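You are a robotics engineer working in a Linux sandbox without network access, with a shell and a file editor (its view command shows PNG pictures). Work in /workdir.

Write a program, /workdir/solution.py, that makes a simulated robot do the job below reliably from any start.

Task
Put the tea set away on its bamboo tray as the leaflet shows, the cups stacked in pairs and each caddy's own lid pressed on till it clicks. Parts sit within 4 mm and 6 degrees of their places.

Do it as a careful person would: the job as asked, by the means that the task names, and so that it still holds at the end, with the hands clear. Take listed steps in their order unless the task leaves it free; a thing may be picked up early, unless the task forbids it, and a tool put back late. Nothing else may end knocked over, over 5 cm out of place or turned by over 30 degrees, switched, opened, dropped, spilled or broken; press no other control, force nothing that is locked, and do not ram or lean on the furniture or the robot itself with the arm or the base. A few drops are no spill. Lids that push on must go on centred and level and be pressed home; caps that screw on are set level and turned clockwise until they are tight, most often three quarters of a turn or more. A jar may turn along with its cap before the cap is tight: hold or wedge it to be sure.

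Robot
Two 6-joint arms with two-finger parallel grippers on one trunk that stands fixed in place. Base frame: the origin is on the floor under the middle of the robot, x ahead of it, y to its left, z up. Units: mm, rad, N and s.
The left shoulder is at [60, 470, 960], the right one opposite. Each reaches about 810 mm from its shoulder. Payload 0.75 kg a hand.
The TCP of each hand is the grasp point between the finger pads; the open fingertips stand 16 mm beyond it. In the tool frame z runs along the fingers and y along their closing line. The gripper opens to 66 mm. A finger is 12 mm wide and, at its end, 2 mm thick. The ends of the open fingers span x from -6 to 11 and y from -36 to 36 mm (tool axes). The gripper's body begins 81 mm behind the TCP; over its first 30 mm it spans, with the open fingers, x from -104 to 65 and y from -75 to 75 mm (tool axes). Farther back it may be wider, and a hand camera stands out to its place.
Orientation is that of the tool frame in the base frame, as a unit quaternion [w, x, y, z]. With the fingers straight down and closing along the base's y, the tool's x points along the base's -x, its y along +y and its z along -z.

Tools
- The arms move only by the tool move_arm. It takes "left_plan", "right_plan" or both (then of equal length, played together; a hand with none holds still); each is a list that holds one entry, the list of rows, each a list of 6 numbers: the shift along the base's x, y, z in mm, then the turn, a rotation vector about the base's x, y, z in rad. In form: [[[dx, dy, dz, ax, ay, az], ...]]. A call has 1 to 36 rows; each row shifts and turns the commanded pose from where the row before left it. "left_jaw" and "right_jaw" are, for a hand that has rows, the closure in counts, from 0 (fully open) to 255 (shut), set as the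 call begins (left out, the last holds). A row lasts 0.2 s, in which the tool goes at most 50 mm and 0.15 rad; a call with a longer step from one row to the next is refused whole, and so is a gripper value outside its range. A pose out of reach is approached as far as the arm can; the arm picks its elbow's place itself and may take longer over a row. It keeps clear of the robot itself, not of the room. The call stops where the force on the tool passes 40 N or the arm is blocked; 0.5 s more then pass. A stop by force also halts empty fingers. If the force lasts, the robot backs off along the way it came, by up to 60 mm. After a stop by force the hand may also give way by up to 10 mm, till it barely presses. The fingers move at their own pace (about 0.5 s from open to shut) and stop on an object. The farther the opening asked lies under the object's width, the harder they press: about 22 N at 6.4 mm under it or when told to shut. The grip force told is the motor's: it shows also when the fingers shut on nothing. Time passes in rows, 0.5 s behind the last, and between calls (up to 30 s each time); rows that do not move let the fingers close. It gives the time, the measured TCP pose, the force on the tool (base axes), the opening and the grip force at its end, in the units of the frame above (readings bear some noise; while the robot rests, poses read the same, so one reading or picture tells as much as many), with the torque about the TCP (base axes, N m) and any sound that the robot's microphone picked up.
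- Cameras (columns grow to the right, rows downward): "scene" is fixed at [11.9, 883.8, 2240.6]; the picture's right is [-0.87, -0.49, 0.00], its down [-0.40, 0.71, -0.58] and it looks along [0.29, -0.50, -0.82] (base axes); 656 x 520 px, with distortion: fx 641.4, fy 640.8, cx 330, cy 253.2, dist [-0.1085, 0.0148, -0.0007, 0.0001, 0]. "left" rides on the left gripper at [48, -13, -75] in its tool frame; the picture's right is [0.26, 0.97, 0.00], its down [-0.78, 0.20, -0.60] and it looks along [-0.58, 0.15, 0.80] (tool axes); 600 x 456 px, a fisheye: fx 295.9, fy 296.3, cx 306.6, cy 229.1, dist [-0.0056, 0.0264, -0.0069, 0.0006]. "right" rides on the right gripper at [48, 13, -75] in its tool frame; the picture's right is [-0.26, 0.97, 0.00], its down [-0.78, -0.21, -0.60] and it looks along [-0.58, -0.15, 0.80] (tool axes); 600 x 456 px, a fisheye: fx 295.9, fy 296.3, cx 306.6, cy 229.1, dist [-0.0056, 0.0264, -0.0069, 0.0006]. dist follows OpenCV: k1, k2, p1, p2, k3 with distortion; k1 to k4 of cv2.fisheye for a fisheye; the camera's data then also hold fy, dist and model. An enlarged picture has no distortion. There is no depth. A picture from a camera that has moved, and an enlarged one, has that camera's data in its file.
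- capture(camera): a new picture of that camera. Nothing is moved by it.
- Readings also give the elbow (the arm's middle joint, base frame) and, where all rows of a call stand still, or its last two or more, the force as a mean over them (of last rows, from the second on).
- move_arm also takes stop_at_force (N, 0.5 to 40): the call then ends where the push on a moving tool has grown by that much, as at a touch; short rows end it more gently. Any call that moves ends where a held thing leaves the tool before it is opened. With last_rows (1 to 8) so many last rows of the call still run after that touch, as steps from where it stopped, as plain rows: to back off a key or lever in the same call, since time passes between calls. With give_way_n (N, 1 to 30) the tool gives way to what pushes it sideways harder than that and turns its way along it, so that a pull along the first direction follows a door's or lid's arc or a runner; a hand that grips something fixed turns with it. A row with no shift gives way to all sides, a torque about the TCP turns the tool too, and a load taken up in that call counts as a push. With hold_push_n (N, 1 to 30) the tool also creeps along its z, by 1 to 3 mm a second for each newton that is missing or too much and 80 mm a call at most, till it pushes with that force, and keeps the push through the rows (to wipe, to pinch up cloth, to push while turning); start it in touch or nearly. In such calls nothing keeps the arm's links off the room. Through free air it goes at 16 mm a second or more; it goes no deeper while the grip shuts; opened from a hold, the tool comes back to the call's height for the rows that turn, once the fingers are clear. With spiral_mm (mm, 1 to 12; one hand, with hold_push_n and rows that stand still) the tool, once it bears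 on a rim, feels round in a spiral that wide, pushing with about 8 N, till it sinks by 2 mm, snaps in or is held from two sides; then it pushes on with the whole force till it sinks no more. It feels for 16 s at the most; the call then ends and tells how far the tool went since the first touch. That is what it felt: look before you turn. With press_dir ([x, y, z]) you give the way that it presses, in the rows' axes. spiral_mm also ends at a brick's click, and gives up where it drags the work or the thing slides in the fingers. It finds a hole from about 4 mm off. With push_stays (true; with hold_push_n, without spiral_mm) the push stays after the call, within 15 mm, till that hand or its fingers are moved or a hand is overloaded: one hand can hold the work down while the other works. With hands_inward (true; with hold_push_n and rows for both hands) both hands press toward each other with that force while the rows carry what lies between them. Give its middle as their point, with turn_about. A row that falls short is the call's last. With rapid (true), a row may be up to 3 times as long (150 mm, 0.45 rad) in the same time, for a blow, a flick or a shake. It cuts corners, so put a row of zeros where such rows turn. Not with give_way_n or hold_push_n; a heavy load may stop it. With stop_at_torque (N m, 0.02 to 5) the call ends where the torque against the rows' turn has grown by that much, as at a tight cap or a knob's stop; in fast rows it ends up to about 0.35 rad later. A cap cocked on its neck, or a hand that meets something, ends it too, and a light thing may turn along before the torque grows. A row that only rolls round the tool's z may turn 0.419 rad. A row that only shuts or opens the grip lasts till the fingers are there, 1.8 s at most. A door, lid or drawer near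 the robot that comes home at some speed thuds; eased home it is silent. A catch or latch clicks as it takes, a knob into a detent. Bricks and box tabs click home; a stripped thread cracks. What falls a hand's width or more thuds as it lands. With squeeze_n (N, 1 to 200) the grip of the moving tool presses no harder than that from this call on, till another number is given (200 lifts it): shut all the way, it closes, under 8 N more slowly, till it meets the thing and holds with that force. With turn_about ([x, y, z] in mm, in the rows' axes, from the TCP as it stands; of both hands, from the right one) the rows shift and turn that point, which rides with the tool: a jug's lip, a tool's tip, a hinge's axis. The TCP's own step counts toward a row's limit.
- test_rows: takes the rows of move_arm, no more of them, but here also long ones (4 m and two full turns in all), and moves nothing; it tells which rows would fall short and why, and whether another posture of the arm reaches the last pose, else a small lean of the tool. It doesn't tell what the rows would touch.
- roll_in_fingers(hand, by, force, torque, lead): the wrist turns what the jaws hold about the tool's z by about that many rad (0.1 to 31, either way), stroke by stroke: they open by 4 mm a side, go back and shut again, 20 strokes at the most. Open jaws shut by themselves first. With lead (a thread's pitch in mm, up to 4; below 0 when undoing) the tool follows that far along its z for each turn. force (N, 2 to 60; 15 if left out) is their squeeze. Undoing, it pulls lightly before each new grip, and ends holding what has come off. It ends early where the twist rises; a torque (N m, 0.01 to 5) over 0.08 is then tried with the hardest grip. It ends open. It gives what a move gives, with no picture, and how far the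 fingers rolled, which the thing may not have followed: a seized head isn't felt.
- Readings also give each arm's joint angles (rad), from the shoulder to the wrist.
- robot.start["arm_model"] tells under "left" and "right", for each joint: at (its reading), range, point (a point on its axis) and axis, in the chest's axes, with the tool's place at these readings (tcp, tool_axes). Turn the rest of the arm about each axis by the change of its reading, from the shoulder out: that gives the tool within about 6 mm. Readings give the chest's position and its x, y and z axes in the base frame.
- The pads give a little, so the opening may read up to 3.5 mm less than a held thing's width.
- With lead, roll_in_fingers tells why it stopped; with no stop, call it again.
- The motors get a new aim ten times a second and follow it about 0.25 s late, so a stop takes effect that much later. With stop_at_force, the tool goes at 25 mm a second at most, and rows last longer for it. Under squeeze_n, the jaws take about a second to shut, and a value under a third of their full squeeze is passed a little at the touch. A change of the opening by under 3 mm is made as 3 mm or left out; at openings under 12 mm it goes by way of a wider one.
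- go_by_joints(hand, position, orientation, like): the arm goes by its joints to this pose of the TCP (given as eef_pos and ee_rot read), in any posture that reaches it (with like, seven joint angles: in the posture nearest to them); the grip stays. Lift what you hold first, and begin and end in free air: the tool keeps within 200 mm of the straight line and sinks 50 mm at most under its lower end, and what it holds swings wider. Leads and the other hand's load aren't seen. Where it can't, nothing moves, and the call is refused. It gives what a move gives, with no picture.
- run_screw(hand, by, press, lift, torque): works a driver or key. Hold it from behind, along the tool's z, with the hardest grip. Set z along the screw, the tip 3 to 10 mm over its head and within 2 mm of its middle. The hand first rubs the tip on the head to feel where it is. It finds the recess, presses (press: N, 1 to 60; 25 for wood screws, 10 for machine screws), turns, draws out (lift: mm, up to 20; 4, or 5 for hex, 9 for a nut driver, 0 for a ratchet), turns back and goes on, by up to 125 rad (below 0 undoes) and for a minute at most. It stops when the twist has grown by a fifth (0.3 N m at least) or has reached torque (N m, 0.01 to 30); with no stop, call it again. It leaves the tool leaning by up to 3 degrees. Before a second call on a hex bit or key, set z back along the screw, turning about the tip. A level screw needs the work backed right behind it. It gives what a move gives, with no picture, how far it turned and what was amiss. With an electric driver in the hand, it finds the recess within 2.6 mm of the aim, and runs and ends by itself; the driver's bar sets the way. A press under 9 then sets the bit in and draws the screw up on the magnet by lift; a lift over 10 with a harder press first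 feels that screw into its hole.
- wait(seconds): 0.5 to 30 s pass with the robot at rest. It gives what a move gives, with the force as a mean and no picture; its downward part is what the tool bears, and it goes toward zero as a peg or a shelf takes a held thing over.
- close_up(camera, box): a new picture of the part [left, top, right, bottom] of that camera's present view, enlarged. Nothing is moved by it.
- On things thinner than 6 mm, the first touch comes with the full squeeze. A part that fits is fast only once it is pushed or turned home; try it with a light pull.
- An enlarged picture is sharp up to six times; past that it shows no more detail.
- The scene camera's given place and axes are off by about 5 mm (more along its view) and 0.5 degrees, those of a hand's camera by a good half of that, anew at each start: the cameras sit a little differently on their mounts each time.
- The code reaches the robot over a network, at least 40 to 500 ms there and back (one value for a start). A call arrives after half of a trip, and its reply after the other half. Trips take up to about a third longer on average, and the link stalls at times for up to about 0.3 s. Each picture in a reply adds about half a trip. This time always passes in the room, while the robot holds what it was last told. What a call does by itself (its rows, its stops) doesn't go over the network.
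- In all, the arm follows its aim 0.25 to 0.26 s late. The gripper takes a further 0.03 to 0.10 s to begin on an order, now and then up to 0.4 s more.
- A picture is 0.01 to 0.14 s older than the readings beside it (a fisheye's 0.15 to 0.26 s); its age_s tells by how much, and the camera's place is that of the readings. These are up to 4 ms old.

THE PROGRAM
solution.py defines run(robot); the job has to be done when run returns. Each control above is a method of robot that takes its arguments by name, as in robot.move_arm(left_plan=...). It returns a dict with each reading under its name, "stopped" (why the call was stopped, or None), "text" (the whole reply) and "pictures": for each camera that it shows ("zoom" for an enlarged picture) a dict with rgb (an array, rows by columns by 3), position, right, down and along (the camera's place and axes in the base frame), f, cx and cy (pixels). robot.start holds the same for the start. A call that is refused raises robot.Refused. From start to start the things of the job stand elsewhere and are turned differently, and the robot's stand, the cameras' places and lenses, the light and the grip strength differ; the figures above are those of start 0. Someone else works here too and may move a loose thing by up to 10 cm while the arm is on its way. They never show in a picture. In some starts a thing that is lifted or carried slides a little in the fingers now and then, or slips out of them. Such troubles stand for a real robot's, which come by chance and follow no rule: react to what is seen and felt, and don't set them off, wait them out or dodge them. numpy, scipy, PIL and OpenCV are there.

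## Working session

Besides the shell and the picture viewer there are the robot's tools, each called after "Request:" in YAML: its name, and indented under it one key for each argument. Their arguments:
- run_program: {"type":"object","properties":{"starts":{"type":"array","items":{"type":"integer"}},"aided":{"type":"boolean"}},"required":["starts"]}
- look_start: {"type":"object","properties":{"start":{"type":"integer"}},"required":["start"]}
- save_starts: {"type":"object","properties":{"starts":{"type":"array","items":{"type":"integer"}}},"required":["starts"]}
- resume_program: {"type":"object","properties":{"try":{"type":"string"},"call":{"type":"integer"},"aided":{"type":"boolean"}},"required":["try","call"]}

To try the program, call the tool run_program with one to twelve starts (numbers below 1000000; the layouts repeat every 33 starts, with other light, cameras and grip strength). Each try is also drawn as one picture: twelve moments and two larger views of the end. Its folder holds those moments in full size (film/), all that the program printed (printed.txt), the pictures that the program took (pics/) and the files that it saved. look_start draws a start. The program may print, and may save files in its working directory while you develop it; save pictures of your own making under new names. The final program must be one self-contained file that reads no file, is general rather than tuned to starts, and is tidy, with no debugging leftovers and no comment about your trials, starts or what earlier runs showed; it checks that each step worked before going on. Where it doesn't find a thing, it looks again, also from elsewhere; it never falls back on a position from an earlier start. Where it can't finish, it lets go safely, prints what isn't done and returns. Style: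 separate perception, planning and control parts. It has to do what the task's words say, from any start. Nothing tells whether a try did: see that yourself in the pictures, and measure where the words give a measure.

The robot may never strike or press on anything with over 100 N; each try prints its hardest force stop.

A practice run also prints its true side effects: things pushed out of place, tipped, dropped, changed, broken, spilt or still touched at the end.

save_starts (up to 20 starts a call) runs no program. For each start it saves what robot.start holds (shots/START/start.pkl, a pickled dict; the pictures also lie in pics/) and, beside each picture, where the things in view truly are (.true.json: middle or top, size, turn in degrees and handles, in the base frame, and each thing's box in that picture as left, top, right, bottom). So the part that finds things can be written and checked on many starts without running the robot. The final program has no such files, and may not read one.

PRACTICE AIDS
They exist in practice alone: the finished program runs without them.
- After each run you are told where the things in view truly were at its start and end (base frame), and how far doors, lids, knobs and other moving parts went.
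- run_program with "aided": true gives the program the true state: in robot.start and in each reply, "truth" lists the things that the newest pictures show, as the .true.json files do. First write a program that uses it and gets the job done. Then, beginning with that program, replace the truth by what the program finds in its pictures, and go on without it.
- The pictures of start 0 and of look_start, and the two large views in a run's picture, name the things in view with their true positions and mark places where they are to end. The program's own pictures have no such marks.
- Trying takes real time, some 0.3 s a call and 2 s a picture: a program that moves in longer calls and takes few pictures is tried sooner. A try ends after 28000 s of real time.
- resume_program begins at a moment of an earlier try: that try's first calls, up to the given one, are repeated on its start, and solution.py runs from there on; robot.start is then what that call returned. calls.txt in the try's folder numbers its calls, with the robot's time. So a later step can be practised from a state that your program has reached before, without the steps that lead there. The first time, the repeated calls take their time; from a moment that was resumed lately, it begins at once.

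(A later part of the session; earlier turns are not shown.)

View /workdir/view/a.png

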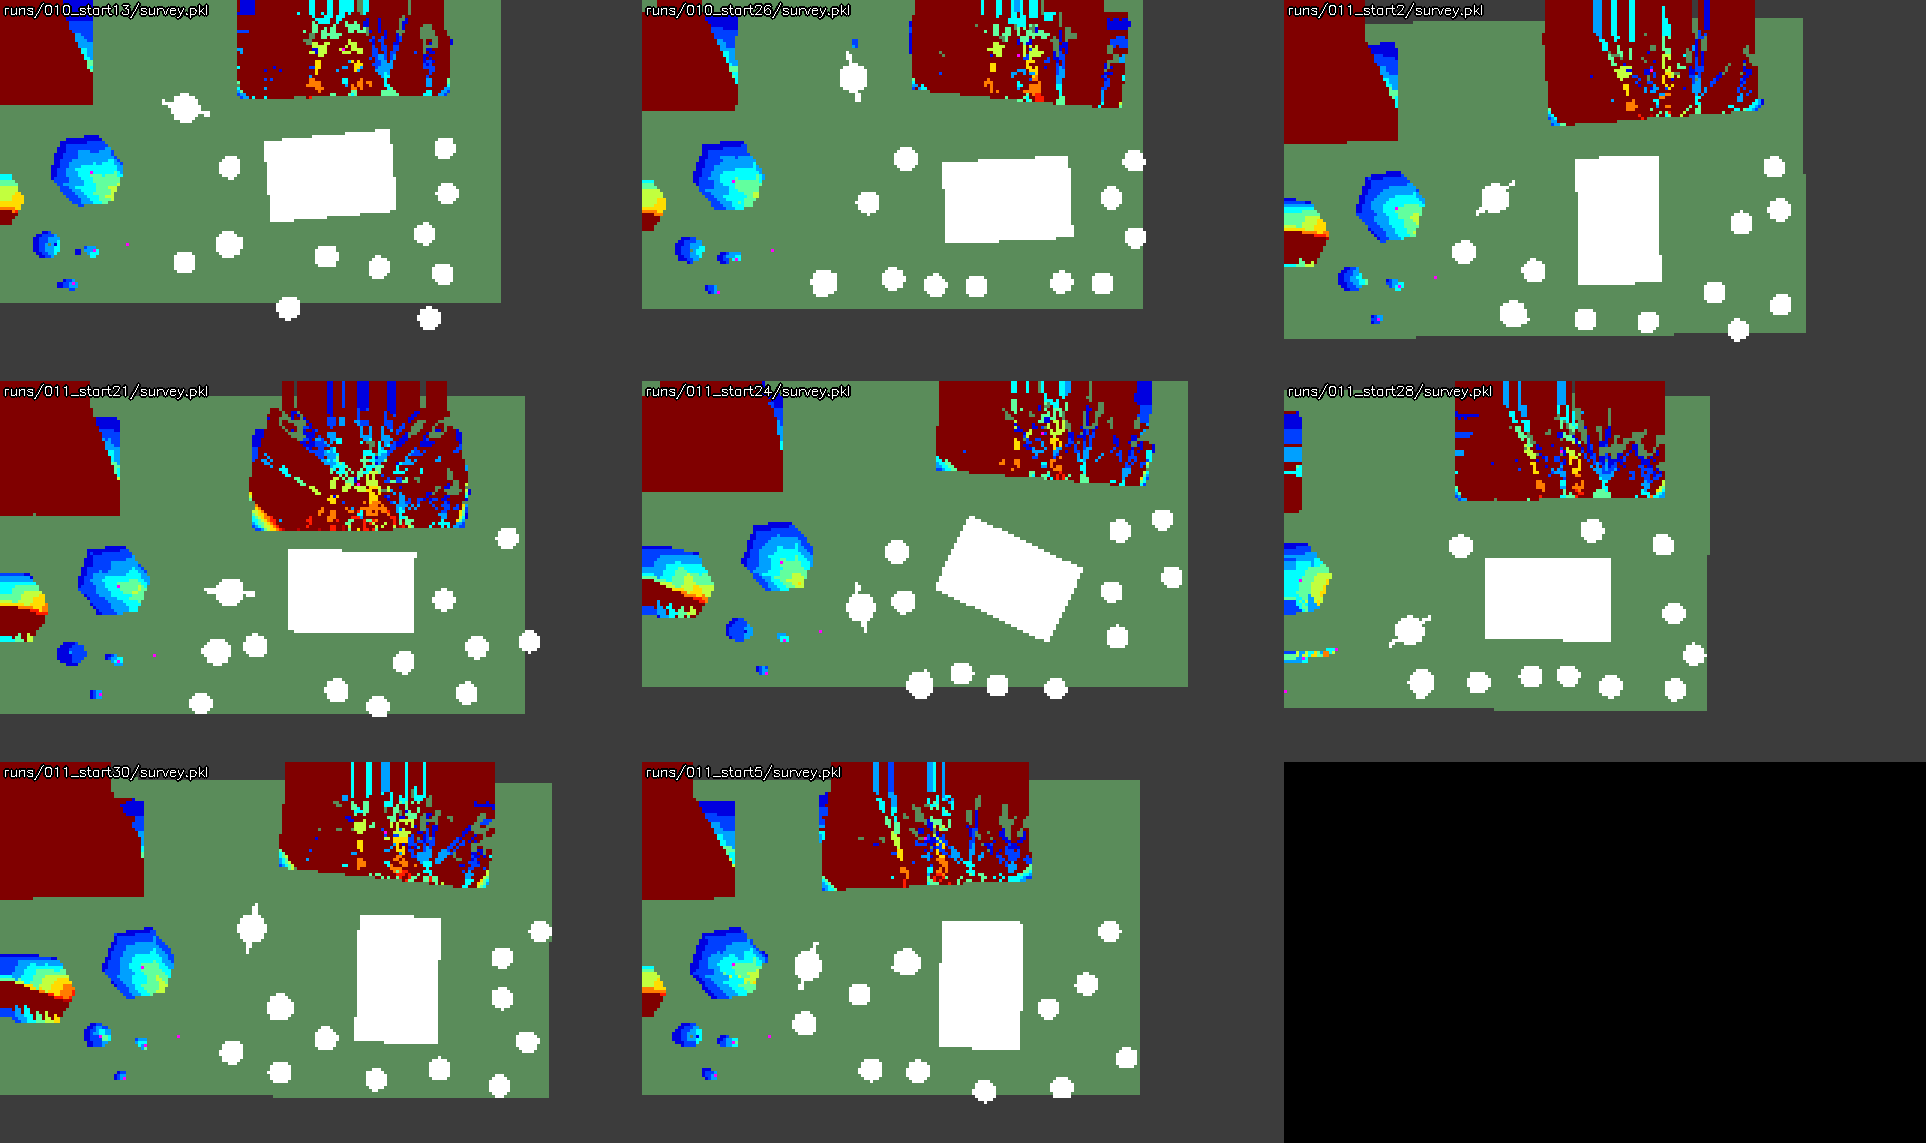

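```bash
cd /workdir && wc -l src/*.py && cat src/00_head.py src/10_shapes.py
```

```text
  102 src/00_head.py
  232 src/10_shapes.py
  111 src/15_kin.py
  253 src/20_vision.py
   99 src/25_find.py
  121 src/26_parts.py
   30 src/27_clutter.py
   22 src/28_obstacles.py
   48 src/30_plan.py
  125 src/32_grasp.py
   80 src/40_control.py
   45 src/50_task.py
 1268 total
"""Puts the tea set away on its bamboo tray in the order of the leaflet.

Units are mm, rad, N and s. A pose is a 4 x 4 matrix. The file has four parts:
shapes, perception, planning and control.
"""
import copy
import functools
import itertools
from dataclasses import dataclass, field

import cv2
import numpy as np
from scipy import ndimage
from scipy.spatial import ConvexHull
from scipy.spatial.transform import Rotation

TABLE_Z = 740.0
DEG = np.pi / 180
UP = np.array([0.0, 0.0, 1.0])


# ---------------------------------------------------------------- geometry

def unit(v):
    v = np.asarray(v, float)
    return v / np.maximum(np.linalg.norm(v, axis=-1, keepdims=True), 1e-12)


def wrap(angle):
    return (angle + np.pi) % (2 * np.pi) - np.pi


def rotation(vector):
    return Rotation.from_rotvec(vector).as_matrix()


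def rotation_vector(matrix):
    return Rotation.from_matrix(matrix).as_rotvec()


def make_pose(position=(0, 0, 0), axes=None):
    pose = np.tile(np.eye(4), (*np.shape(position)[:-1], 1, 1))
    pose[..., :3, 3] = position
    if axes is not None:
        pose[..., :3, :3] = axes
    return pose


def upright(x, y, z, yaw=0.0):
    return make_pose((x, y, z), rotation(UP * yaw))


def inverse(pose):
    return make_pose(-pose[:3, :3].T @ pose[:3, 3], pose[:3, :3].T)


def apply(pose, points):
    """The points moved by a pose, or by each of an array of poses."""
    shift = pose[:3, 3] if pose.ndim == 2 else pose[..., None, :3, 3]
    return np.asarray(points, float) @ np.swapaxes(pose[..., :3, :3], -1, -2) + shift


def nudged(pose, step):
    """The pose shifted by step[:3] and turned about its own origin by step[3:]."""
    return make_pose(pose[:3, 3] + step[:3], rotation(step[3:]) @ pose[:3, :3])


def lifted(pose, height):
    return make_pose(UP * height) @ pose


def difference(pose, other):
    """The step that nudges other onto pose."""
    return np.r_[pose[:3, 3] - other[:3, 3], rotation_vector(pose[:3, :3] @ other[:3, :3].T)]


def carried(lever):
    """The matrix that turns a pose step into the step of a pose carried along at this lever."""
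    matrix = np.eye(6)
    matrix[:3, 3:] = np.cross(np.eye(3), lever).T
    return matrix


def turn_between(a, b):
    """The smallest rotation that takes direction a to direction b."""
    axis = np.cross(a, b)
    return rotation(unit(axis) * np.arctan2(np.linalg.norm(axis), np.dot(a, b)))


def yaw_of(pose):
    return np.arctan2(pose[1, 0] - pose[0, 1], pose[0, 0] + pose[1, 1])


def tilt_of(pose):
    return np.arccos(np.clip(pose[2, 2], -1, 1))


def spread(shift, turn):
    """A covariance of pose steps from the standard deviations of shift and turn."""
    return np.diag(np.r_[np.broadcast_to(shift, 3), np.broadcast_to(turn, 3)] ** 2)


# ------------------------------------------------------------------ shapes
# A solid can trace rays and list the curves that may show as edges. Colours
# are as seen beside cloth of the colour CLOTH; SHINY has no colour of its own.

CLOTH = (92, 117, 91)
SHINY = (np.nan,) * 3


def sampled_lines(starts, ends, step):
    points, tangents = [np.zeros((0, 3))], [np.zeros((0, 3))]
    for a, b in zip(starts, ends):
        count = max(1, round(np.linalg.norm(b - a) / step))
        points.append(a + (b - a) * ((np.arange(count) + 0.5) / count)[:, None])
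        tangents.append(np.tile(unit(b - a), (count, 1)))
    return np.vstack(points), np.vstack(tangents)


class Turned:
    """A solid of revolution from rows of radius, height and the colour of the face that follows."""

    def __init__(self, rows):
        self.profile = np.array([row[:2] for row in rows], float)
        self.colours = np.array([row[2] for row in rows[:-1]], float)

    def trace(self, eye, rays):
        (r0, z0), (dr, dz) = self.profile[:-1].T, np.diff(self.profile, axis=0).T
        k0, k1 = dz * r0 + (eye[2] - z0) * dr, rays[:, 2:] * dr
        a = dz ** 2 * (rays[:, :1] ** 2 + rays[:, 1:2] ** 2) - k1 ** 2
        b = dz ** 2 * (rays[:, :2] @ eye[:2])[:, None] - k0 * k1
        c = dz ** 2 * (eye[:2] @ eye[:2]) - k0 ** 2
        with np.errstate(invalid="ignore", divide="ignore"):
            root = np.where(dz == 0, 0.0, np.sqrt(b * b - a * c))
            depth = np.stack([(-b - root) / a, (-b + root) / a])
            r = np.hypot(eye[0] + depth * rays[:, :1], eye[1] + depth * rays[:, 1:2])
            z = eye[2] + depth * rays[:, 2:]
            along = ((r - r0) * dr + (z - z0) * dz) / (dr ** 2 + dz ** 2)
            off = np.abs((r - r0) * dz - (z - z0) * dr)
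            depth = np.where((depth > 0) & (along >= 0) & (along <= 1) & (off < 0.05), depth, np.inf).min(0)
        face = depth.argmin(1)
        return depth.min(1), face, self.colours[face]

    def curves(self, eye, step):
        points, tangents = [], []
        for r, z in self.profile[self.profile[:, 0] > 0]:
            angle = np.linspace(0, 2 * np.pi, max(6, round(2 * np.pi * r / step)), endpoint=False)
            points.append(np.c_[r * np.cos(angle), r * np.sin(angle), np.full_like(angle, z)])
            tangents.append(np.c_[-np.sin(angle), np.cos(angle), np.zeros_like(angle)])
        starts, ends = [], []
        for (r0, z0), (r1, z1) in zip(self.profile[:-1], self.profile[1:]):
            if z1 > z0:
                cosine = (r0 - (r1 - r0) * (z0 - eye[2]) / (z1 - z0)) / max(np.hypot(*eye[:2]), 1e-6)
                for side in (1, -1) if abs(cosine) < 1 else ():
                    angle = np.arctan2(eye[1], eye[0]) + side * np.arccos(cosine)
                    starts.append(np.array([r0 * np.cos(angle), r0 * np.sin(angle), z0]))
                    ends.append(np.array([r1 * np.cos(angle), r1 * np.sin(angle), z1]))
        line_points, line_tangents = sampled_lines(starts, ends, step)
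        return np.vstack(points + [line_points]), np.vstack(tangents + [line_tangents])


class Block:
    """The convex hull of some corners; faces that look up have the first colour."""

    def __init__(self, corners, top, side):
        corners = np.array(corners, float)
        hull = ConvexHull(corners)
        self.planes, face = np.unique(hull.equations.round(4), axis=0, return_inverse=True)
        self.colours = np.where(self.planes[:, 2:3] > 0.9, top, side).astype(float)
        creases = {tuple(sorted(np.delete(hull.simplices[i], k))) for i in range(len(face)) for k in range(3)
                   if face[i] != face[hull.neighbors[i, k]]}
        self.creases = corners[np.array(sorted(creases))]

    def trace(self, eye, rays):
        slope = rays @ self.planes[:, :3].T
        depth = -(self.planes[:, :3] @ eye + self.planes[:, 3]) / np.where(slope == 0, 1e-12, slope)
        entry = np.where(slope < 0, depth, -np.inf)
        first, face = entry.max(1), entry.argmax(1)
        hit = (first > 0) & (first < np.where(slope >= 0, depth, np.inf).min(1))
        return np.where(hit, first, np.inf), face, self.colours[face]

    def curves(self, eye, step):
        return sampled_lines(self.creases[:, 0], self.creases[:, 1], step)


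class Board(Block):
    """A block with round recesses in its top, each given as (x, y, Turned)."""

    def __init__(self, corners, top, side, recesses):
        super().__init__(corners, top, side)
        self.recesses = [(np.array([x, y, 0.0]), solid) for x, y, solid in recesses]

    def trace(self, eye, rays):
        depth, face, colour = super().trace(eye, rays)
        on_top = np.isfinite(depth) & (self.planes[face, 2] > 0.9)
        spot = eye + rays * np.where(on_top, depth, 0)[:, None]
        for centre, solid in self.recesses:
            inside = on_top & (np.hypot(*(spot - centre)[:, :2].T) < solid.profile[-1, 0] - 0.01)
            if inside.any():
                depth[inside], inner, colour[inside] = solid.trace(eye - centre, rays[inside])
                face[inside] = inner + len(self.planes)
        return depth, face, colour

    def curves(self, eye, step):
        found = [super().curves(eye, step)]
        for centre, solid in self.recesses:
            points, tangents = solid.curves(eye - centre, step)
            found.append((points + centre, tangents))
        return np.vstack([f[0] for f in found]), np.vstack([f[1] for f in found])


def box_corners(xs, ys, zs):
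    return list(itertools.product(xs, ys, zs))


def tube(path, radius, colour):
    """Cylinders along a path of (x, z) points, each with its pose."""
    path = np.array([(x, 0, z) for x, z in path], float)
    solids = []
    for a, b in zip(path[:-1], path[1:]):
        length = np.linalg.norm(b - a)
        rows = [(0, -0.5, colour), (radius, -0.5, colour), (radius, length + 0.5, colour), (0, length + 0.5, colour)]
        solids.append((Turned(rows), make_pose(a, turn_between(UP, unit(b - a)))))
    return solids


@dataclass(eq=False)
class Shape:
    """Solids with their poses; the origin is the middle of the underside."""
    solids: list
    radius: float
    height: float
    rim: tuple = ()         # the height and the radii of the circles by which it is found
    grip: tuple = ()        # how far down the fingers reach on it, its width there and their opening beforehand
    posts: list = None      # upright cylinders that hold all of it, each as x, radius and top
    reach: float = 0.0      # how far it extends from its axis with whatever stands out
    lip: float = 0.0        # how far the rim is drawn out along x
    directed: bool = False  # whether its turn about the axis shows

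    def __post_init__(self):
        self.reach = self.reach or self.radius
        self.posts = [(0, self.radius, self.height)] if self.posts is None else self.posts

    def drawn_out(self, points):
        angle = np.arctan2(points[:, 1], points[:, 0])
        rise = np.clip((points[:, 2] - self.height + 12) / 12, 0, 1)
        bulge = self.lip * rise ** 2 * np.exp(-(angle / LIP_WIDTH) ** 2)
        return points + bulge[:, None] * np.c_[np.cos(angle), np.sin(angle), np.zeros_like(angle)]


def turned_shape(rows, extra=(), **more):
    solid = Turned(rows)
    return Shape([(solid, np.eye(4)), *extra], *solid.profile.max(0), **more)


CLAY, CLAY_TOP, CLAY_INSIDE = (68, 49, 38), (116, 80, 68), (34, 15, 10)
CHINA, CHINA_TOP, CHINA_INSIDE = (104, 112, 102), (188, 193, 182), (105, 107, 99)
BAMBOO, BAMBOO_SIDE, BAMBOO_FLOOR = (179, 142, 83), (72, 55, 26), (140, 105, 58)
LACQUER = {"green": ((26, 55, 32), (45, 96, 63)), "red": ((80, 29, 19), (150, 47, 41))}
LIP_WIDTH = 0.27

POT = turned_shape(
    [(0, 0, CLAY), (27, 0, CLAY), (29, 2.5, CLAY), (29, 37, CLAY), (27.5, 41, CLAY), (24.2, 46, CLAY),
     (24.2, 50, CLAY_TOP), (21.2, 50, CLAY_INSIDE), (21.2, 4, CLAY_INSIDE), (0, 4, None)],
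    tube([(-29, 36), (-42, 36), (-48, 32), (-49.5, 27), (-48, 22), (-42, 18), (-29, 18)], 3, CLAY)
    + tube([(29, 27), (41, 35), (46, 49)], 3.8, CLAY), rim=(50, 21.2, 24.2), grip=(23, 58, 66), reach=53,
    posts=[(0, 29, 42), (0, 25, 50), (-34, 5, 40), (-41, 5, 40), (-48, 5, 38), (33, 6, 38), (40, 5, 46), (46, 5, 52)], directed=True)
PITCHER = turned_shape(
    [(0, 0, CHINA), (24.5, 0, CHINA), (27, 3, CHINA), (27, 48, CHINA), (26, 55, CHINA), (27, 62, CHINA_TOP),
     (24.6, 62, CHINA_INSIDE), (24, 4, CHINA_INSIDE), (0, 4, None)], rim=(62, 24.6, 27), grip=(36, 54, 66), posts=[(0, 27, 62), (24, 9, 62)], reach=33, lip=5, directed=True)
INFUSER = turned_shape(
    [(0, 0, SHINY), (18.5, 0, SHINY), (20.2, 2, SHINY), (20.2, 31, SHINY), (24, 31, SHINY), (24, 39, SHINY),
     (17.4, 39, SHINY), (17.4, 2, SHINY), (0, 2, None)], rim=(39, 17.4, 24), grip=(28, 48, 62))
POT_LID = turned_shape(
    [(0, 0, CLAY), (16.2, 0, CLAY), (16.2, 7, CLAY), (24, 7, CLAY), (24, 9.5, CLAY_TOP), (5, 13, CLAY),
     (5, 16, CLAY), (8, 17, CLAY), (8, 24, CLAY_TOP), (6, 26, CLAY_TOP), (0, 26, None)], rim=(9, 24), grip=(14.5, 16, 34), posts=[(0, 24, 11), (0, 8, 26)])
CUP = turned_shape(
    [(0, 0, CHINA_INSIDE), (17.5, 0, CHINA_INSIDE), (18.8, 2, CHINA_INSIDE), (18.8, 8, CHINA_INSIDE), (23, 9, CHINA),
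     (23, 24.8, (35, 50, 70)), (23, 27.8, CHINA), (23, 32, CHINA_TOP), (20, 32, CHINA_INSIDE),
     (20, 10, CHINA_INSIDE), (0, 4, None)], rim=(32, 20, 23), grip=(18, 46, 60))
CADDY = {name: turned_shape(
    [(0, 0, side), (21, 0, side), (22, 1, side), (22, 50, top), (18.5, 50, SHINY), (18.5, 61.5, SHINY),
     (17.5, 62, SHINY), (17.5, 2, SHINY), (0, 2, None)], rim=(62, 18), grip=(34, 44, 58)) for name, (side, top) in LACQUER.items()}
CADDY_LID = {name: turned_shape(
    [(0, 13, side), (19.5, 13, side), (19.5, 0, side), (22.3, 0, side), (22.3, 15, top), (21.3, 16, top),
     (0, 16, None)], rim=(15, 22.3), grip=(2.5, 44.6, 58)) for name, (side, top) in LACQUER.items()}

PARTS = {"pot": POT, "pitcher": PITCHER, "infuser": INFUSER, "pot lid": POT_LID,
         **{f"cup {number}": CUP for number in (1, 2, 3, 4)},
         **{f"{name} caddy": CADDY[name] for name in LACQUER}, **{f"{name} lid": CADDY_LID[name] for name in LACQUER}}

TRAY_TOP, RECESS_FLOOR = 26.0, 11.0
RECESSES = {"pot": (-55, 38, 30.2), "pitcher": (65, 38, 28.2), "outer cups": (-90.3, -44, 24.2),
            "inner cups": (-27.6, -44, 24.2), "green": (33, -44, 23.2), "red": (93.2, -44, 23.2)}
FELT = {"green": (40, 100, 66), "red": (130, 40, 42)}


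def recess(name):
    x, y, r = RECESSES[name]
    return x, y, Turned([(0, RECESS_FLOOR, FELT.get(name, BAMBOO_FLOOR)), (r, RECESS_FLOOR, BAMBOO_SIDE),
                         (r, TRAY_TOP - 1, BAMBOO), (r + 1, TRAY_TOP, None)])


TRAY_HALF = np.array([127.0, 82.0])
TRAY = Shape([(Board(box_corners((-127, 127), (-82, 82), (0, TRAY_TOP)), BAMBOO, BAMBOO_SIDE,
                     [recess(name) for name in RECESSES]), np.eye(4))], 152, TRAY_TOP, posts=[], directed=True)

# Cross-sections of a finger: z in the tool frame, its span in x, and its span in y beyond half the opening.
FINGER_SECTIONS = [(16, -2.5, 8.5, 0, 1.5), (0, -8, 12.5, 1.3, 7.5), (-16, -13, 17, 3, 15),
                   (-36, -20, 23, 4.5, 24), (-44, -23, 29, 5, 26), (-58, -26, 30, 6, 27), (-77, -18, 22, 8, 27)]
DARK = (35, 35, 35)
FINGER = {side: Shape([(Block([(x, side * y, z) for z, x0, x1, y0, y1 in FINGER_SECTIONS
                               for x in (x0, x1) for y in (y0, y1)], DARK, DARK), np.eye(4))], 100, 0)
          for side in (1, -1)}


@dataclass(eq=False)
class Body:
    shape: Shape
    pose: np.ndarray
    name: str = ""

    @property
    def position(self):
        return self.pose[:3, 3]

    def at(self, pose):
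        return Body(self.shape, pose, self.name)


def finger_bodies(tool, opening):
    return [Body(FINGER[side], tool @ make_pose((0, side * opening / 2, 0)), "finger") for side in (1, -1)]
```

```bash
cd /workdir && cat src/15_kin.py src/20_vision.py
```

```text
# -------------------------------------------------------------------- arms
# Joints are counted the same way on both arms: waist, shoulder, elbow, forearm roll, wrist pitch, wrist roll.

HANDS = ("left", "right")
SHOULDER = {"left": np.array([60.0, 470.0, 960.0]), "right": np.array([60.0, -470.0, 960.0])}
UPPER_ARM, UPPER_ARM_BEND, FOREARM, WRIST = 305.8, 0.196, 300.0, 199.7


def about(axis, angle):
    """Rotations about the axis with this index, by one angle or an array of them."""
    first, second = (axis + 1) % 3, (axis + 2) % 3
    matrix = np.zeros((*np.shape(angle), 3, 3))
    matrix[..., axis, axis] = 1
    matrix[..., first, first] = matrix[..., second, second] = np.cos(angle)
    matrix[..., second, first], matrix[..., first, second] = np.sin(angle), -np.sin(angle)
    return matrix


def about_y(angle):
    return about(1, angle)


def about_z(angle):
    return about(2, angle)


def hand_axes(heading, lean):
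    """Tool axes with a level closing line and the fingers leaning from straight down toward the heading."""
    return about_z(heading) @ about_y(np.pi - lean)


def arm_chain(hand, q):
    """The tool pose, and a point on each joint's axis with that axis."""
    waist = about_z(q[0])
    elbow = SHOULDER[hand] + UPPER_ARM * (waist @ about_y(q[1] + UPPER_ARM_BEND))[:, 2]
    forearm = waist @ about_y(q[1] + q[2]) @ about_z(q[3])
    wrist = elbow + FOREARM * forearm[:, 2]
    axes = forearm @ about_y(q[4]) @ about_z(q[5])
    points = np.array([SHOULDER[hand], SHOULDER[hand], elbow, wrist, wrist, wrist])
    directions = np.array([UP, waist[:, 1], waist[:, 1], forearm[:, 2], forearm[:, 1], axes[:, 2]])
    return make_pose(wrist + WRIST * axes[:, 2], axes), points, directions


def tool_at(hand, q):
    return arm_chain(hand, q)[0]


def joint_motions(hand, q, point):
    """The pose step at a point on the tool for a unit turn of each joint: 6 by 6."""
    _, points, directions = arm_chain(hand, q)
    return np.c_[np.cross(directions, point - points), directions].T


def droop(hand, q):
    """How far the arm's weight draws each joint from its command."""
    tool, points, directions = arm_chain(hand, q)
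    weights = np.array([points[2], points[3], points[3] + 100 * tool[:3, 2] + 22 * tool[:3, 0]])
    levers = np.einsum("jwi,ji->jw", np.cross(weights - points[:, None], -UP), directions)
    return (levers * [[0, 0, 0], [60, 18, 0], [0, 3, 17], [0, 0, 12], [0, 0, 77], [0, 0, 0]]).sum(1) * 1e-6


def joints_for(hand, tool):
    """Joints, elbow up, that give a tool pose or an array of them; out of reach they stretch toward it."""
    x, y, z = np.moveaxis(tool[..., :3, 3] - WRIST * tool[..., :3, 2] - SHOULDER[hand], -1, 0)
    span = np.minimum(np.sqrt(x * x + y * y + z * z), UPPER_ARM + FOREARM - 1e-3)
    at_shoulder = np.arccos(np.clip((UPPER_ARM ** 2 + span ** 2 - FOREARM ** 2) / (2 * UPPER_ARM * span), -1, 1))
    at_elbow = np.arccos(np.clip((span ** 2 - UPPER_ARM ** 2 - FOREARM ** 2) / (2 * UPPER_ARM * FOREARM), -1, 1))
    waist, shoulder = np.arctan2(y, x), np.arctan2(np.hypot(x, y), z) - at_shoulder - UPPER_ARM_BEND
    elbow = at_elbow + UPPER_ARM_BEND
    rest = about_y(-shoulder - elbow) @ about_z(-waist) @ tool[..., :3, :3]
    return np.stack([waist, shoulder, elbow, np.arctan2(rest[..., 1, 2], rest[..., 0, 2]),
                     np.arccos(np.clip(rest[..., 2, 2], -1, 1)), np.arctan2(rest[..., 2, 1], -rest[..., 2, 0])], -1)


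class ArmModel:
    """How an arm truly stands at given joint readings.

    Its values are the joints' offsets, the shift and tilt of its stand, and those of the camera on its mount.
    """
    SPREAD = np.repeat([0.05, 0.05, 6.0, 0.007, 3.5, 0.006], 3)

    def __init__(self, hand, mount):
        self.hand, self.told_mount = hand, mount
        self.set(np.zeros(18))

    def set(self, values):
        self.values, self.offsets = values, values[:6]
        self.stand = nudged(make_pose(SHOULDER[self.hand]), values[6:12]) @ make_pose(-SHOULDER[self.hand])
        self.mount = nudged(self.told_mount, values[12:])

    def tool(self, q):
        return self.stand @ tool_at(self.hand, q + self.offsets)

    def camera(self, q):
        return self.tool(q) @ self.mount

    def joints(self, tool):
        return joints_for(self.hand, inverse(self.stand) @ tool) - self.offsets

    def leeway(self, tool):
        """By how much the joints keep clear of their stops, of full stretch and of a straight wrist; negative if not."""
        q = self.joints(tool)
        low = [-2.0, -1.5, UPPER_ARM_BEND + max(0.25, 0.2 - self.offsets[2]), -1.7, 0.25, -2.85]
        return np.minimum(q - low, [2.0, 1.17, 2.8, 1.7, 2.1, 2.85] - q).min(-1)

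    def camera_gradient(self, q):
        """How the camera's pose changes with the values: 6 by 18."""
        tool = self.tool(q)
        eye = apply(tool, self.mount[:3, 3])
        return np.hstack([joint_motions(self.hand, q + self.offsets, eye), carried(eye - SHOULDER[self.hand]),
                          np.kron(np.eye(2), tool[:3, :3])])
# -------------------------------------------------------------- perception

def sample(image, pixels):
    """Bilinear samples at an array of pixel positions."""
    flat = pixels.reshape(-1, 2).astype(np.float32)
    padded = np.vstack([flat, np.zeros((1024 - len(flat) % 1024, 2), np.float32)]).reshape(-1, 1024, 2)
    values = cv2.remap(image, padded, None, cv2.INTER_LINEAR, borderMode=cv2.BORDER_REPLICATE)
    return values.reshape(-1, *image.shape[2:])[:len(flat)].reshape(*pixels.shape[:-1], *image.shape[2:])


def balanced(rgb):
    """The picture with its brightness and colour cast set so that the cloth has the colour CLOTH."""
    colours = cv2.GaussianBlur(rgb, (0, 0), 1.5)[::4, ::4].reshape(-1, 3)
    red, green, blue = colours.T
    cloth = (green > 45) & (green > 1.1 * red) & (green > 1.08 * blue) & (green < 1.6 * red)
    return rgb * np.float32(CLOTH / np.median(colours[cloth], axis=0)) if cloth.sum() > 300 else rgb


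class Picture:
    """A picture of a hand's fisheye camera, with the arm's joints and the grip's opening when it was taken."""

    def __init__(self, data, model, q, opening):
        self.rgb = balanced(data["rgb"].astype(np.float32))
        self.size = np.array(self.rgb.shape[1::-1])
        self.focal = np.array([data["f"], data["fy"]])
        self.centre = np.array([data["cx"], data["cy"]])
        self.distortion = [*data["dist"][::-1], 1]
        self.model, self.q, self.opening = model, q, opening
        self._blurred = {}
        self.place()

    def place(self, pose=None):
        """Puts the camera at a pose, or else where the arm's model has it."""
        self.pose = self.model.camera(self.q) if pose is None else pose
        self.eye = self.pose[:3, 3]
        self.tool = self.pose @ inverse(self.model.mount)
        self.fingers = finger_bodies(self.tool, self.opening)

    def blurred(self, sigma):
        if sigma not in self._blurred:
            self._blurred[sigma] = cv2.GaussianBlur(self.rgb, (0, 0), sigma)
        return self._blurred[sigma]

    def _radius(self, angle):
        return angle * np.polyval(self.distortion, angle ** 2)

    def project(self, points):
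        local = (points - self.eye) @ self.pose[:3, :3]
        off_axis = np.maximum(np.hypot(local[..., 0], local[..., 1]), 1e-9)
        scale = self._radius(np.minimum(np.arctan2(off_axis, local[..., 2]), 1.6)) / off_axis
        return local[..., :2] * scale[..., None] * self.focal + self.centre

    def rays(self, pixels):
        plane = (pixels - self.centre) / self.focal
        angles = np.linspace(0, 1.4, 700)
        angle = np.interp(np.linalg.norm(plane, axis=-1), self._radius(angles), angles)[..., None]
        return np.concatenate([unit(plane) * np.sin(angle), np.cos(angle)], -1) @ self.pose[:3, :3].T

    def shows(self, pixels):
        u, v = pixels[..., 0], pixels[..., 1]
        return ((u > 4) & (u < self.size[0] - 5) & (v > 4) & (v < 0.88 * self.size[1])
                & (np.hypot(u - self.centre[0], v - self.centre[1]) < 1.04 * self.focal[0]))

    def gradient(self, points):
        """How the pixels of points change with their position: points by 2 by 3."""
        return np.stack([(self.project(points + d) - self.project(points - d)) / 0.1 for d in np.eye(3) * 0.05], -1)

    def pixels_per_mm(self, point):
        return self.focal[0] / np.linalg.norm(point - self.eye)

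    def look_at(self, points, behind=(), sigma=0.7):
        """The colours at points, and whether they are in view past the fingers and the bodies given."""
        coarse = np.mgrid[:self.size[1]:4, :self.size[0]:4][::-1].transpose(1, 2, 0)
        owner = trace([*self.fingers, *behind], self.eye, self.rays(coarse).reshape(-1, 3))[1]
        covered = cv2.dilate(np.float32(owner >= 0).reshape(coarse.shape[:2]), np.ones((3, 3)))
        pixels = self.project(points)
        return sample(self.blurred(sigma), pixels), self.shows(pixels) & (sample(covered, pixels / 4) < 0.3)


def trace(bodies, eye, rays):
    """Depth, body index, face and colour that the rays meet; the cloth has the index -1."""
    depth, owner, face = np.full(len(rays), np.inf), np.full(len(rays), -1), np.zeros(len(rays), int)
    colour = np.tile(np.array(CLOTH, float), (len(rays), 1))
    for index, body in enumerate(bodies):
        half = body.shape.height / 2
        middle = apply(body.pose, UP * half) - eye
        near = np.flatnonzero(middle @ middle - (rays @ middle) ** 2 < (body.shape.reach + 1) ** 2 + half ** 2)
        for number, (solid, pose) in enumerate(body.shape.solids if len(near) else ()):
            pose = body.pose @ pose
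            d, f, c = solid.trace(apply(inverse(pose), eye), rays[near] @ pose[:3, :3])
            closer = d < depth[near]
            hit = near[closer]
            depth[hit], owner[hit], face[hit], colour[hit] = d[closer], index, f[closer] + 100 * number, c[closer]
    return depth, owner, face, colour


@dataclass
class Edges:
    """Points on edges that should show, with the edges' directions and the colour step across each."""
    points: np.ndarray
    tangents: np.ndarray
    contrast: np.ndarray

    def __len__(self):
        return len(self.points)

    def __getitem__(self, which):
        return Edges(self.points[which], self.tangents[which], self.contrast[which])

    def moved(self, motion):
        return Edges(apply(motion, self.points), self.tangents @ motion[:3, :3].T, self.contrast)

    def in_picture(self, picture):
        """Their pixels and normals."""
        pixels = picture.project(self.points)
        along = unit(picture.project(self.points + 0.05 * self.tangents) - pixels)
        return pixels, along[:, ::-1] * [1, -1]

    def response(self, steps):
        """Colour steps (points by any by 3) measured against the expected ones, in grey levels."""
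        signed = np.einsum("n...c,nc->n...", steps, unit(np.nan_to_num(self.contrast)))
        shiny = np.isnan(self.contrast[:, 0])
        signed[shiny] = np.linalg.norm(steps[shiny], axis=-1) - 5
        return signed

    def strength(self):
        """The response at which an edge counts as clearly there."""
        return np.clip(0.25 * np.nan_to_num(np.linalg.norm(self.contrast, axis=1), nan=90), 9, 25)


def joined(many):
    return Edges(*(np.vstack([getattr(edges, name) for edges in many]) for name in ("points", "tangents", "contrast")))


def body_edges(picture, body, others, spacing):
    step = max(0.8, spacing / picture.pixels_per_mm(body.position))
    found = []
    for solid, pose in body.shape.solids:
        points, tangents = solid.curves(apply(inverse(body.pose @ pose), picture.eye), step)
        found.append(Edges(points, tangents, np.zeros_like(points)).moved(body.pose @ pose))
    edges = joined(found)
    edges = edges[picture.shows(picture.project(edges.points))]
    if not len(edges):
        return edges
    pixels, normals = edges.in_picture(picture)
    offsets = np.array([-2.5, -0.15, 0.15, 2.5])[:, None, None]
    rays = picture.rays(pixels + offsets * normals).reshape(-1, 3)
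    traced = trace([body, *picture.fingers, *others], picture.eye, rays)
    depth, owner, face, colour = (t.reshape(4, len(edges), *t.shape[1:]) for t in traced)
    distance = np.linalg.norm(edges.points - picture.eye, axis=1)
    on_body = ((owner[1:3] == 0) & (np.abs(depth[1:3] - distance) < 4)).any(0)
    edges.contrast = colour[2] - colour[1]
    faint = ((owner[1] == owner[2]) & (face[1] == face[2])) | (np.linalg.norm(edges.contrast, axis=1) < 20)
    on_finger = (owner == 1) | (owner == 2)
    edges.contrast[on_finger[1:3].any(0)] = np.nan
    edges = edges[on_body & ~faint & ~(on_finger & (depth < distance)).any(0)]
    if body.shape.lip:
        own = edges.moved(inverse(body.pose))
        points = body.shape.drawn_out(own.points)
        tangents = unit(body.shape.drawn_out(own.points + 0.05 * own.tangents) - points)
        edges = Edges(points, tangents, own.contrast).moved(body.pose)
    return edges


def visible_edges(picture, bodies, others, spacing=4.0):
    return joined([body_edges(picture, body, [b for b in [*bodies, *others] if b is not body], spacing)
                   for body in bodies])


def edge_scores(picture, edges, pixels, normals, sigma):
    """Per edge point and trial, how well an edge shows there: -1 to 1. Pixels are points by trials by 2."""
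    image, across = picture.blurred(sigma), 1.2 * max(sigma, 1.0) * normals[:, None]
    response = edges.response(sample(image, pixels + across) - sample(image, pixels - across))
    return np.tanh(response / (edges.strength()[:, None] * max(1.0, sigma ** 0.5))) * picture.shows(pixels)


def pose_gradient(picture, points, origin):
    """How the pixels of points change with a step of the pose that carries them: points by 2 by 6."""
    shift = picture.gradient(points)
    return np.concatenate([shift, np.cross((points - origin)[:, None], shift)], -1)


def search(picture, edges, origin, covariance, trials=1200):
    """The pose step about origin that best lays the edges on the picture's, from coarse to fine."""
    if len(edges) < 12:
        return np.zeros(6)
    random = np.random.default_rng(1)
    edges = edges[random.permutation(len(edges))[:200]]
    pixels, normals = edges.in_picture(picture)
    root = np.linalg.cholesky(covariance + 1e-12 * np.eye(6))
    motion = pose_gradient(picture, edges.points, origin) @ root
    gains, modes = np.linalg.eigh(np.einsum("nia,nib->ab", motion, motion) / len(motion))
    gains = np.sqrt(np.maximum(gains, 1e-12))
    best, width = np.zeros((1, 6)), np.ones(6)
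    for sigma in (5.0, 3.0, 1.8, 1.0):
        if sigma > 1.0 and sigma > 0.4 * gains.max():
            continue
        steps = best[random.integers(len(best), size=trials)] + (random.normal(size=(trials, 6)) * width) @ modes.T
        steps[:len(best)] = best
        moved = pixels[:, None] + (motion @ steps.T).transpose(0, 2, 1)
        score = edge_scores(picture, edges, moved, normals, sigma).mean(0) - 0.004 * (steps ** 2).sum(1)
        best, width = steps[np.argsort(-score)[:12]], np.minimum(0.7 * sigma / gains, 0.6)
    return root @ best[0]


def nearest_edges(picture, edges, pixels, normals, window):
    """For each point the offset along its normal to the likeliest edge, and how clear that is (0 to 1)."""
    offsets = np.arange(-window - 1.5, window + 1.51, 0.5)
    colours = sample(picture.blurred(0.7), pixels[:, None] + offsets[:, None] * normals[:, None])
    response, offsets = edges.response(colours[:, 4:] - colours[:, :-4]), offsets[2:-2]
    left, middle, right = response[:, :-2], response[:, 1:-1], response[:, 2:]
    clear = np.where((middle >= left) & (middle > right), np.maximum(middle, 0) / edges.strength()[:, None], 0)
    pick = (np.sqrt(clear) * np.exp(-0.7 * (offsets[1:-1] / window) ** 2)).argmax(1)
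    row = np.arange(len(pick))
    left, middle, right, clear = left[row, pick], middle[row, pick], right[row, pick], clear[row, pick]
    fine = 0.25 * (left - right) / np.minimum(left - 2 * middle + right, -1e-6)
    return offsets[1:-1][pick] + np.clip(fine, -0.25, 0.25), np.clip(2 * clear - 0.7, 0, 1)


@dataclass
class Fit:
    pose: np.ndarray
    covariance: np.ndarray
    support: float = 0.0    # the share of the expected edge points that were found
    count: int = 0          # how many were expected


EDGE_NOISE = 1.2


def fit_pose(picture, bodies, others, covariance, wide=True):
    """Fits the pose of the first body to the picture's edges; the rest of the bodies move along with it."""
    prior = pose = bodies[0].pose
    belief = np.linalg.inv(covariance + 1e-12 * np.eye(6))
    if wide:
        pose = nudged(prior, search(picture, visible_edges(picture, bodies, others, 6.0), prior[:3, 3], covariance))
    for window, renew in ((4, True), (3, False), (2, True), (2, False)):
        if renew:
            moved = [body.at(pose @ inverse(prior) @ body.pose) for body in bodies]
            outline = visible_edges(picture, moved, others).moved(inverse(pose))
            if len(outline) < 12:
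                return Fit(prior, covariance)
        edges = outline.moved(pose)
        pixels, normals = edges.in_picture(picture)
        miss, clear = nearest_edges(picture, edges, pixels, normals, window)
        rows = np.einsum("ni,nij->nj", normals, pose_gradient(picture, edges.points, pose[:3, 3]))
        step, pull = np.zeros(6), belief @ difference(prior, pose)
        for scale in np.array([0.6, 0.4, 0.3, 0.3]) * window:
            trust = clear / (1 + ((miss - rows @ step) / scale) ** 2) ** 2 / EDGE_NOISE ** 2
            information = belief + (rows.T * trust) @ rows
            step = np.linalg.solve(information, pull + rows.T @ (trust * miss))
        pose = nudged(pose, step)
    return Fit(pose, np.linalg.inv(information), np.mean((np.abs(miss - rows @ step) < 1.1) * clear), len(edges))
```

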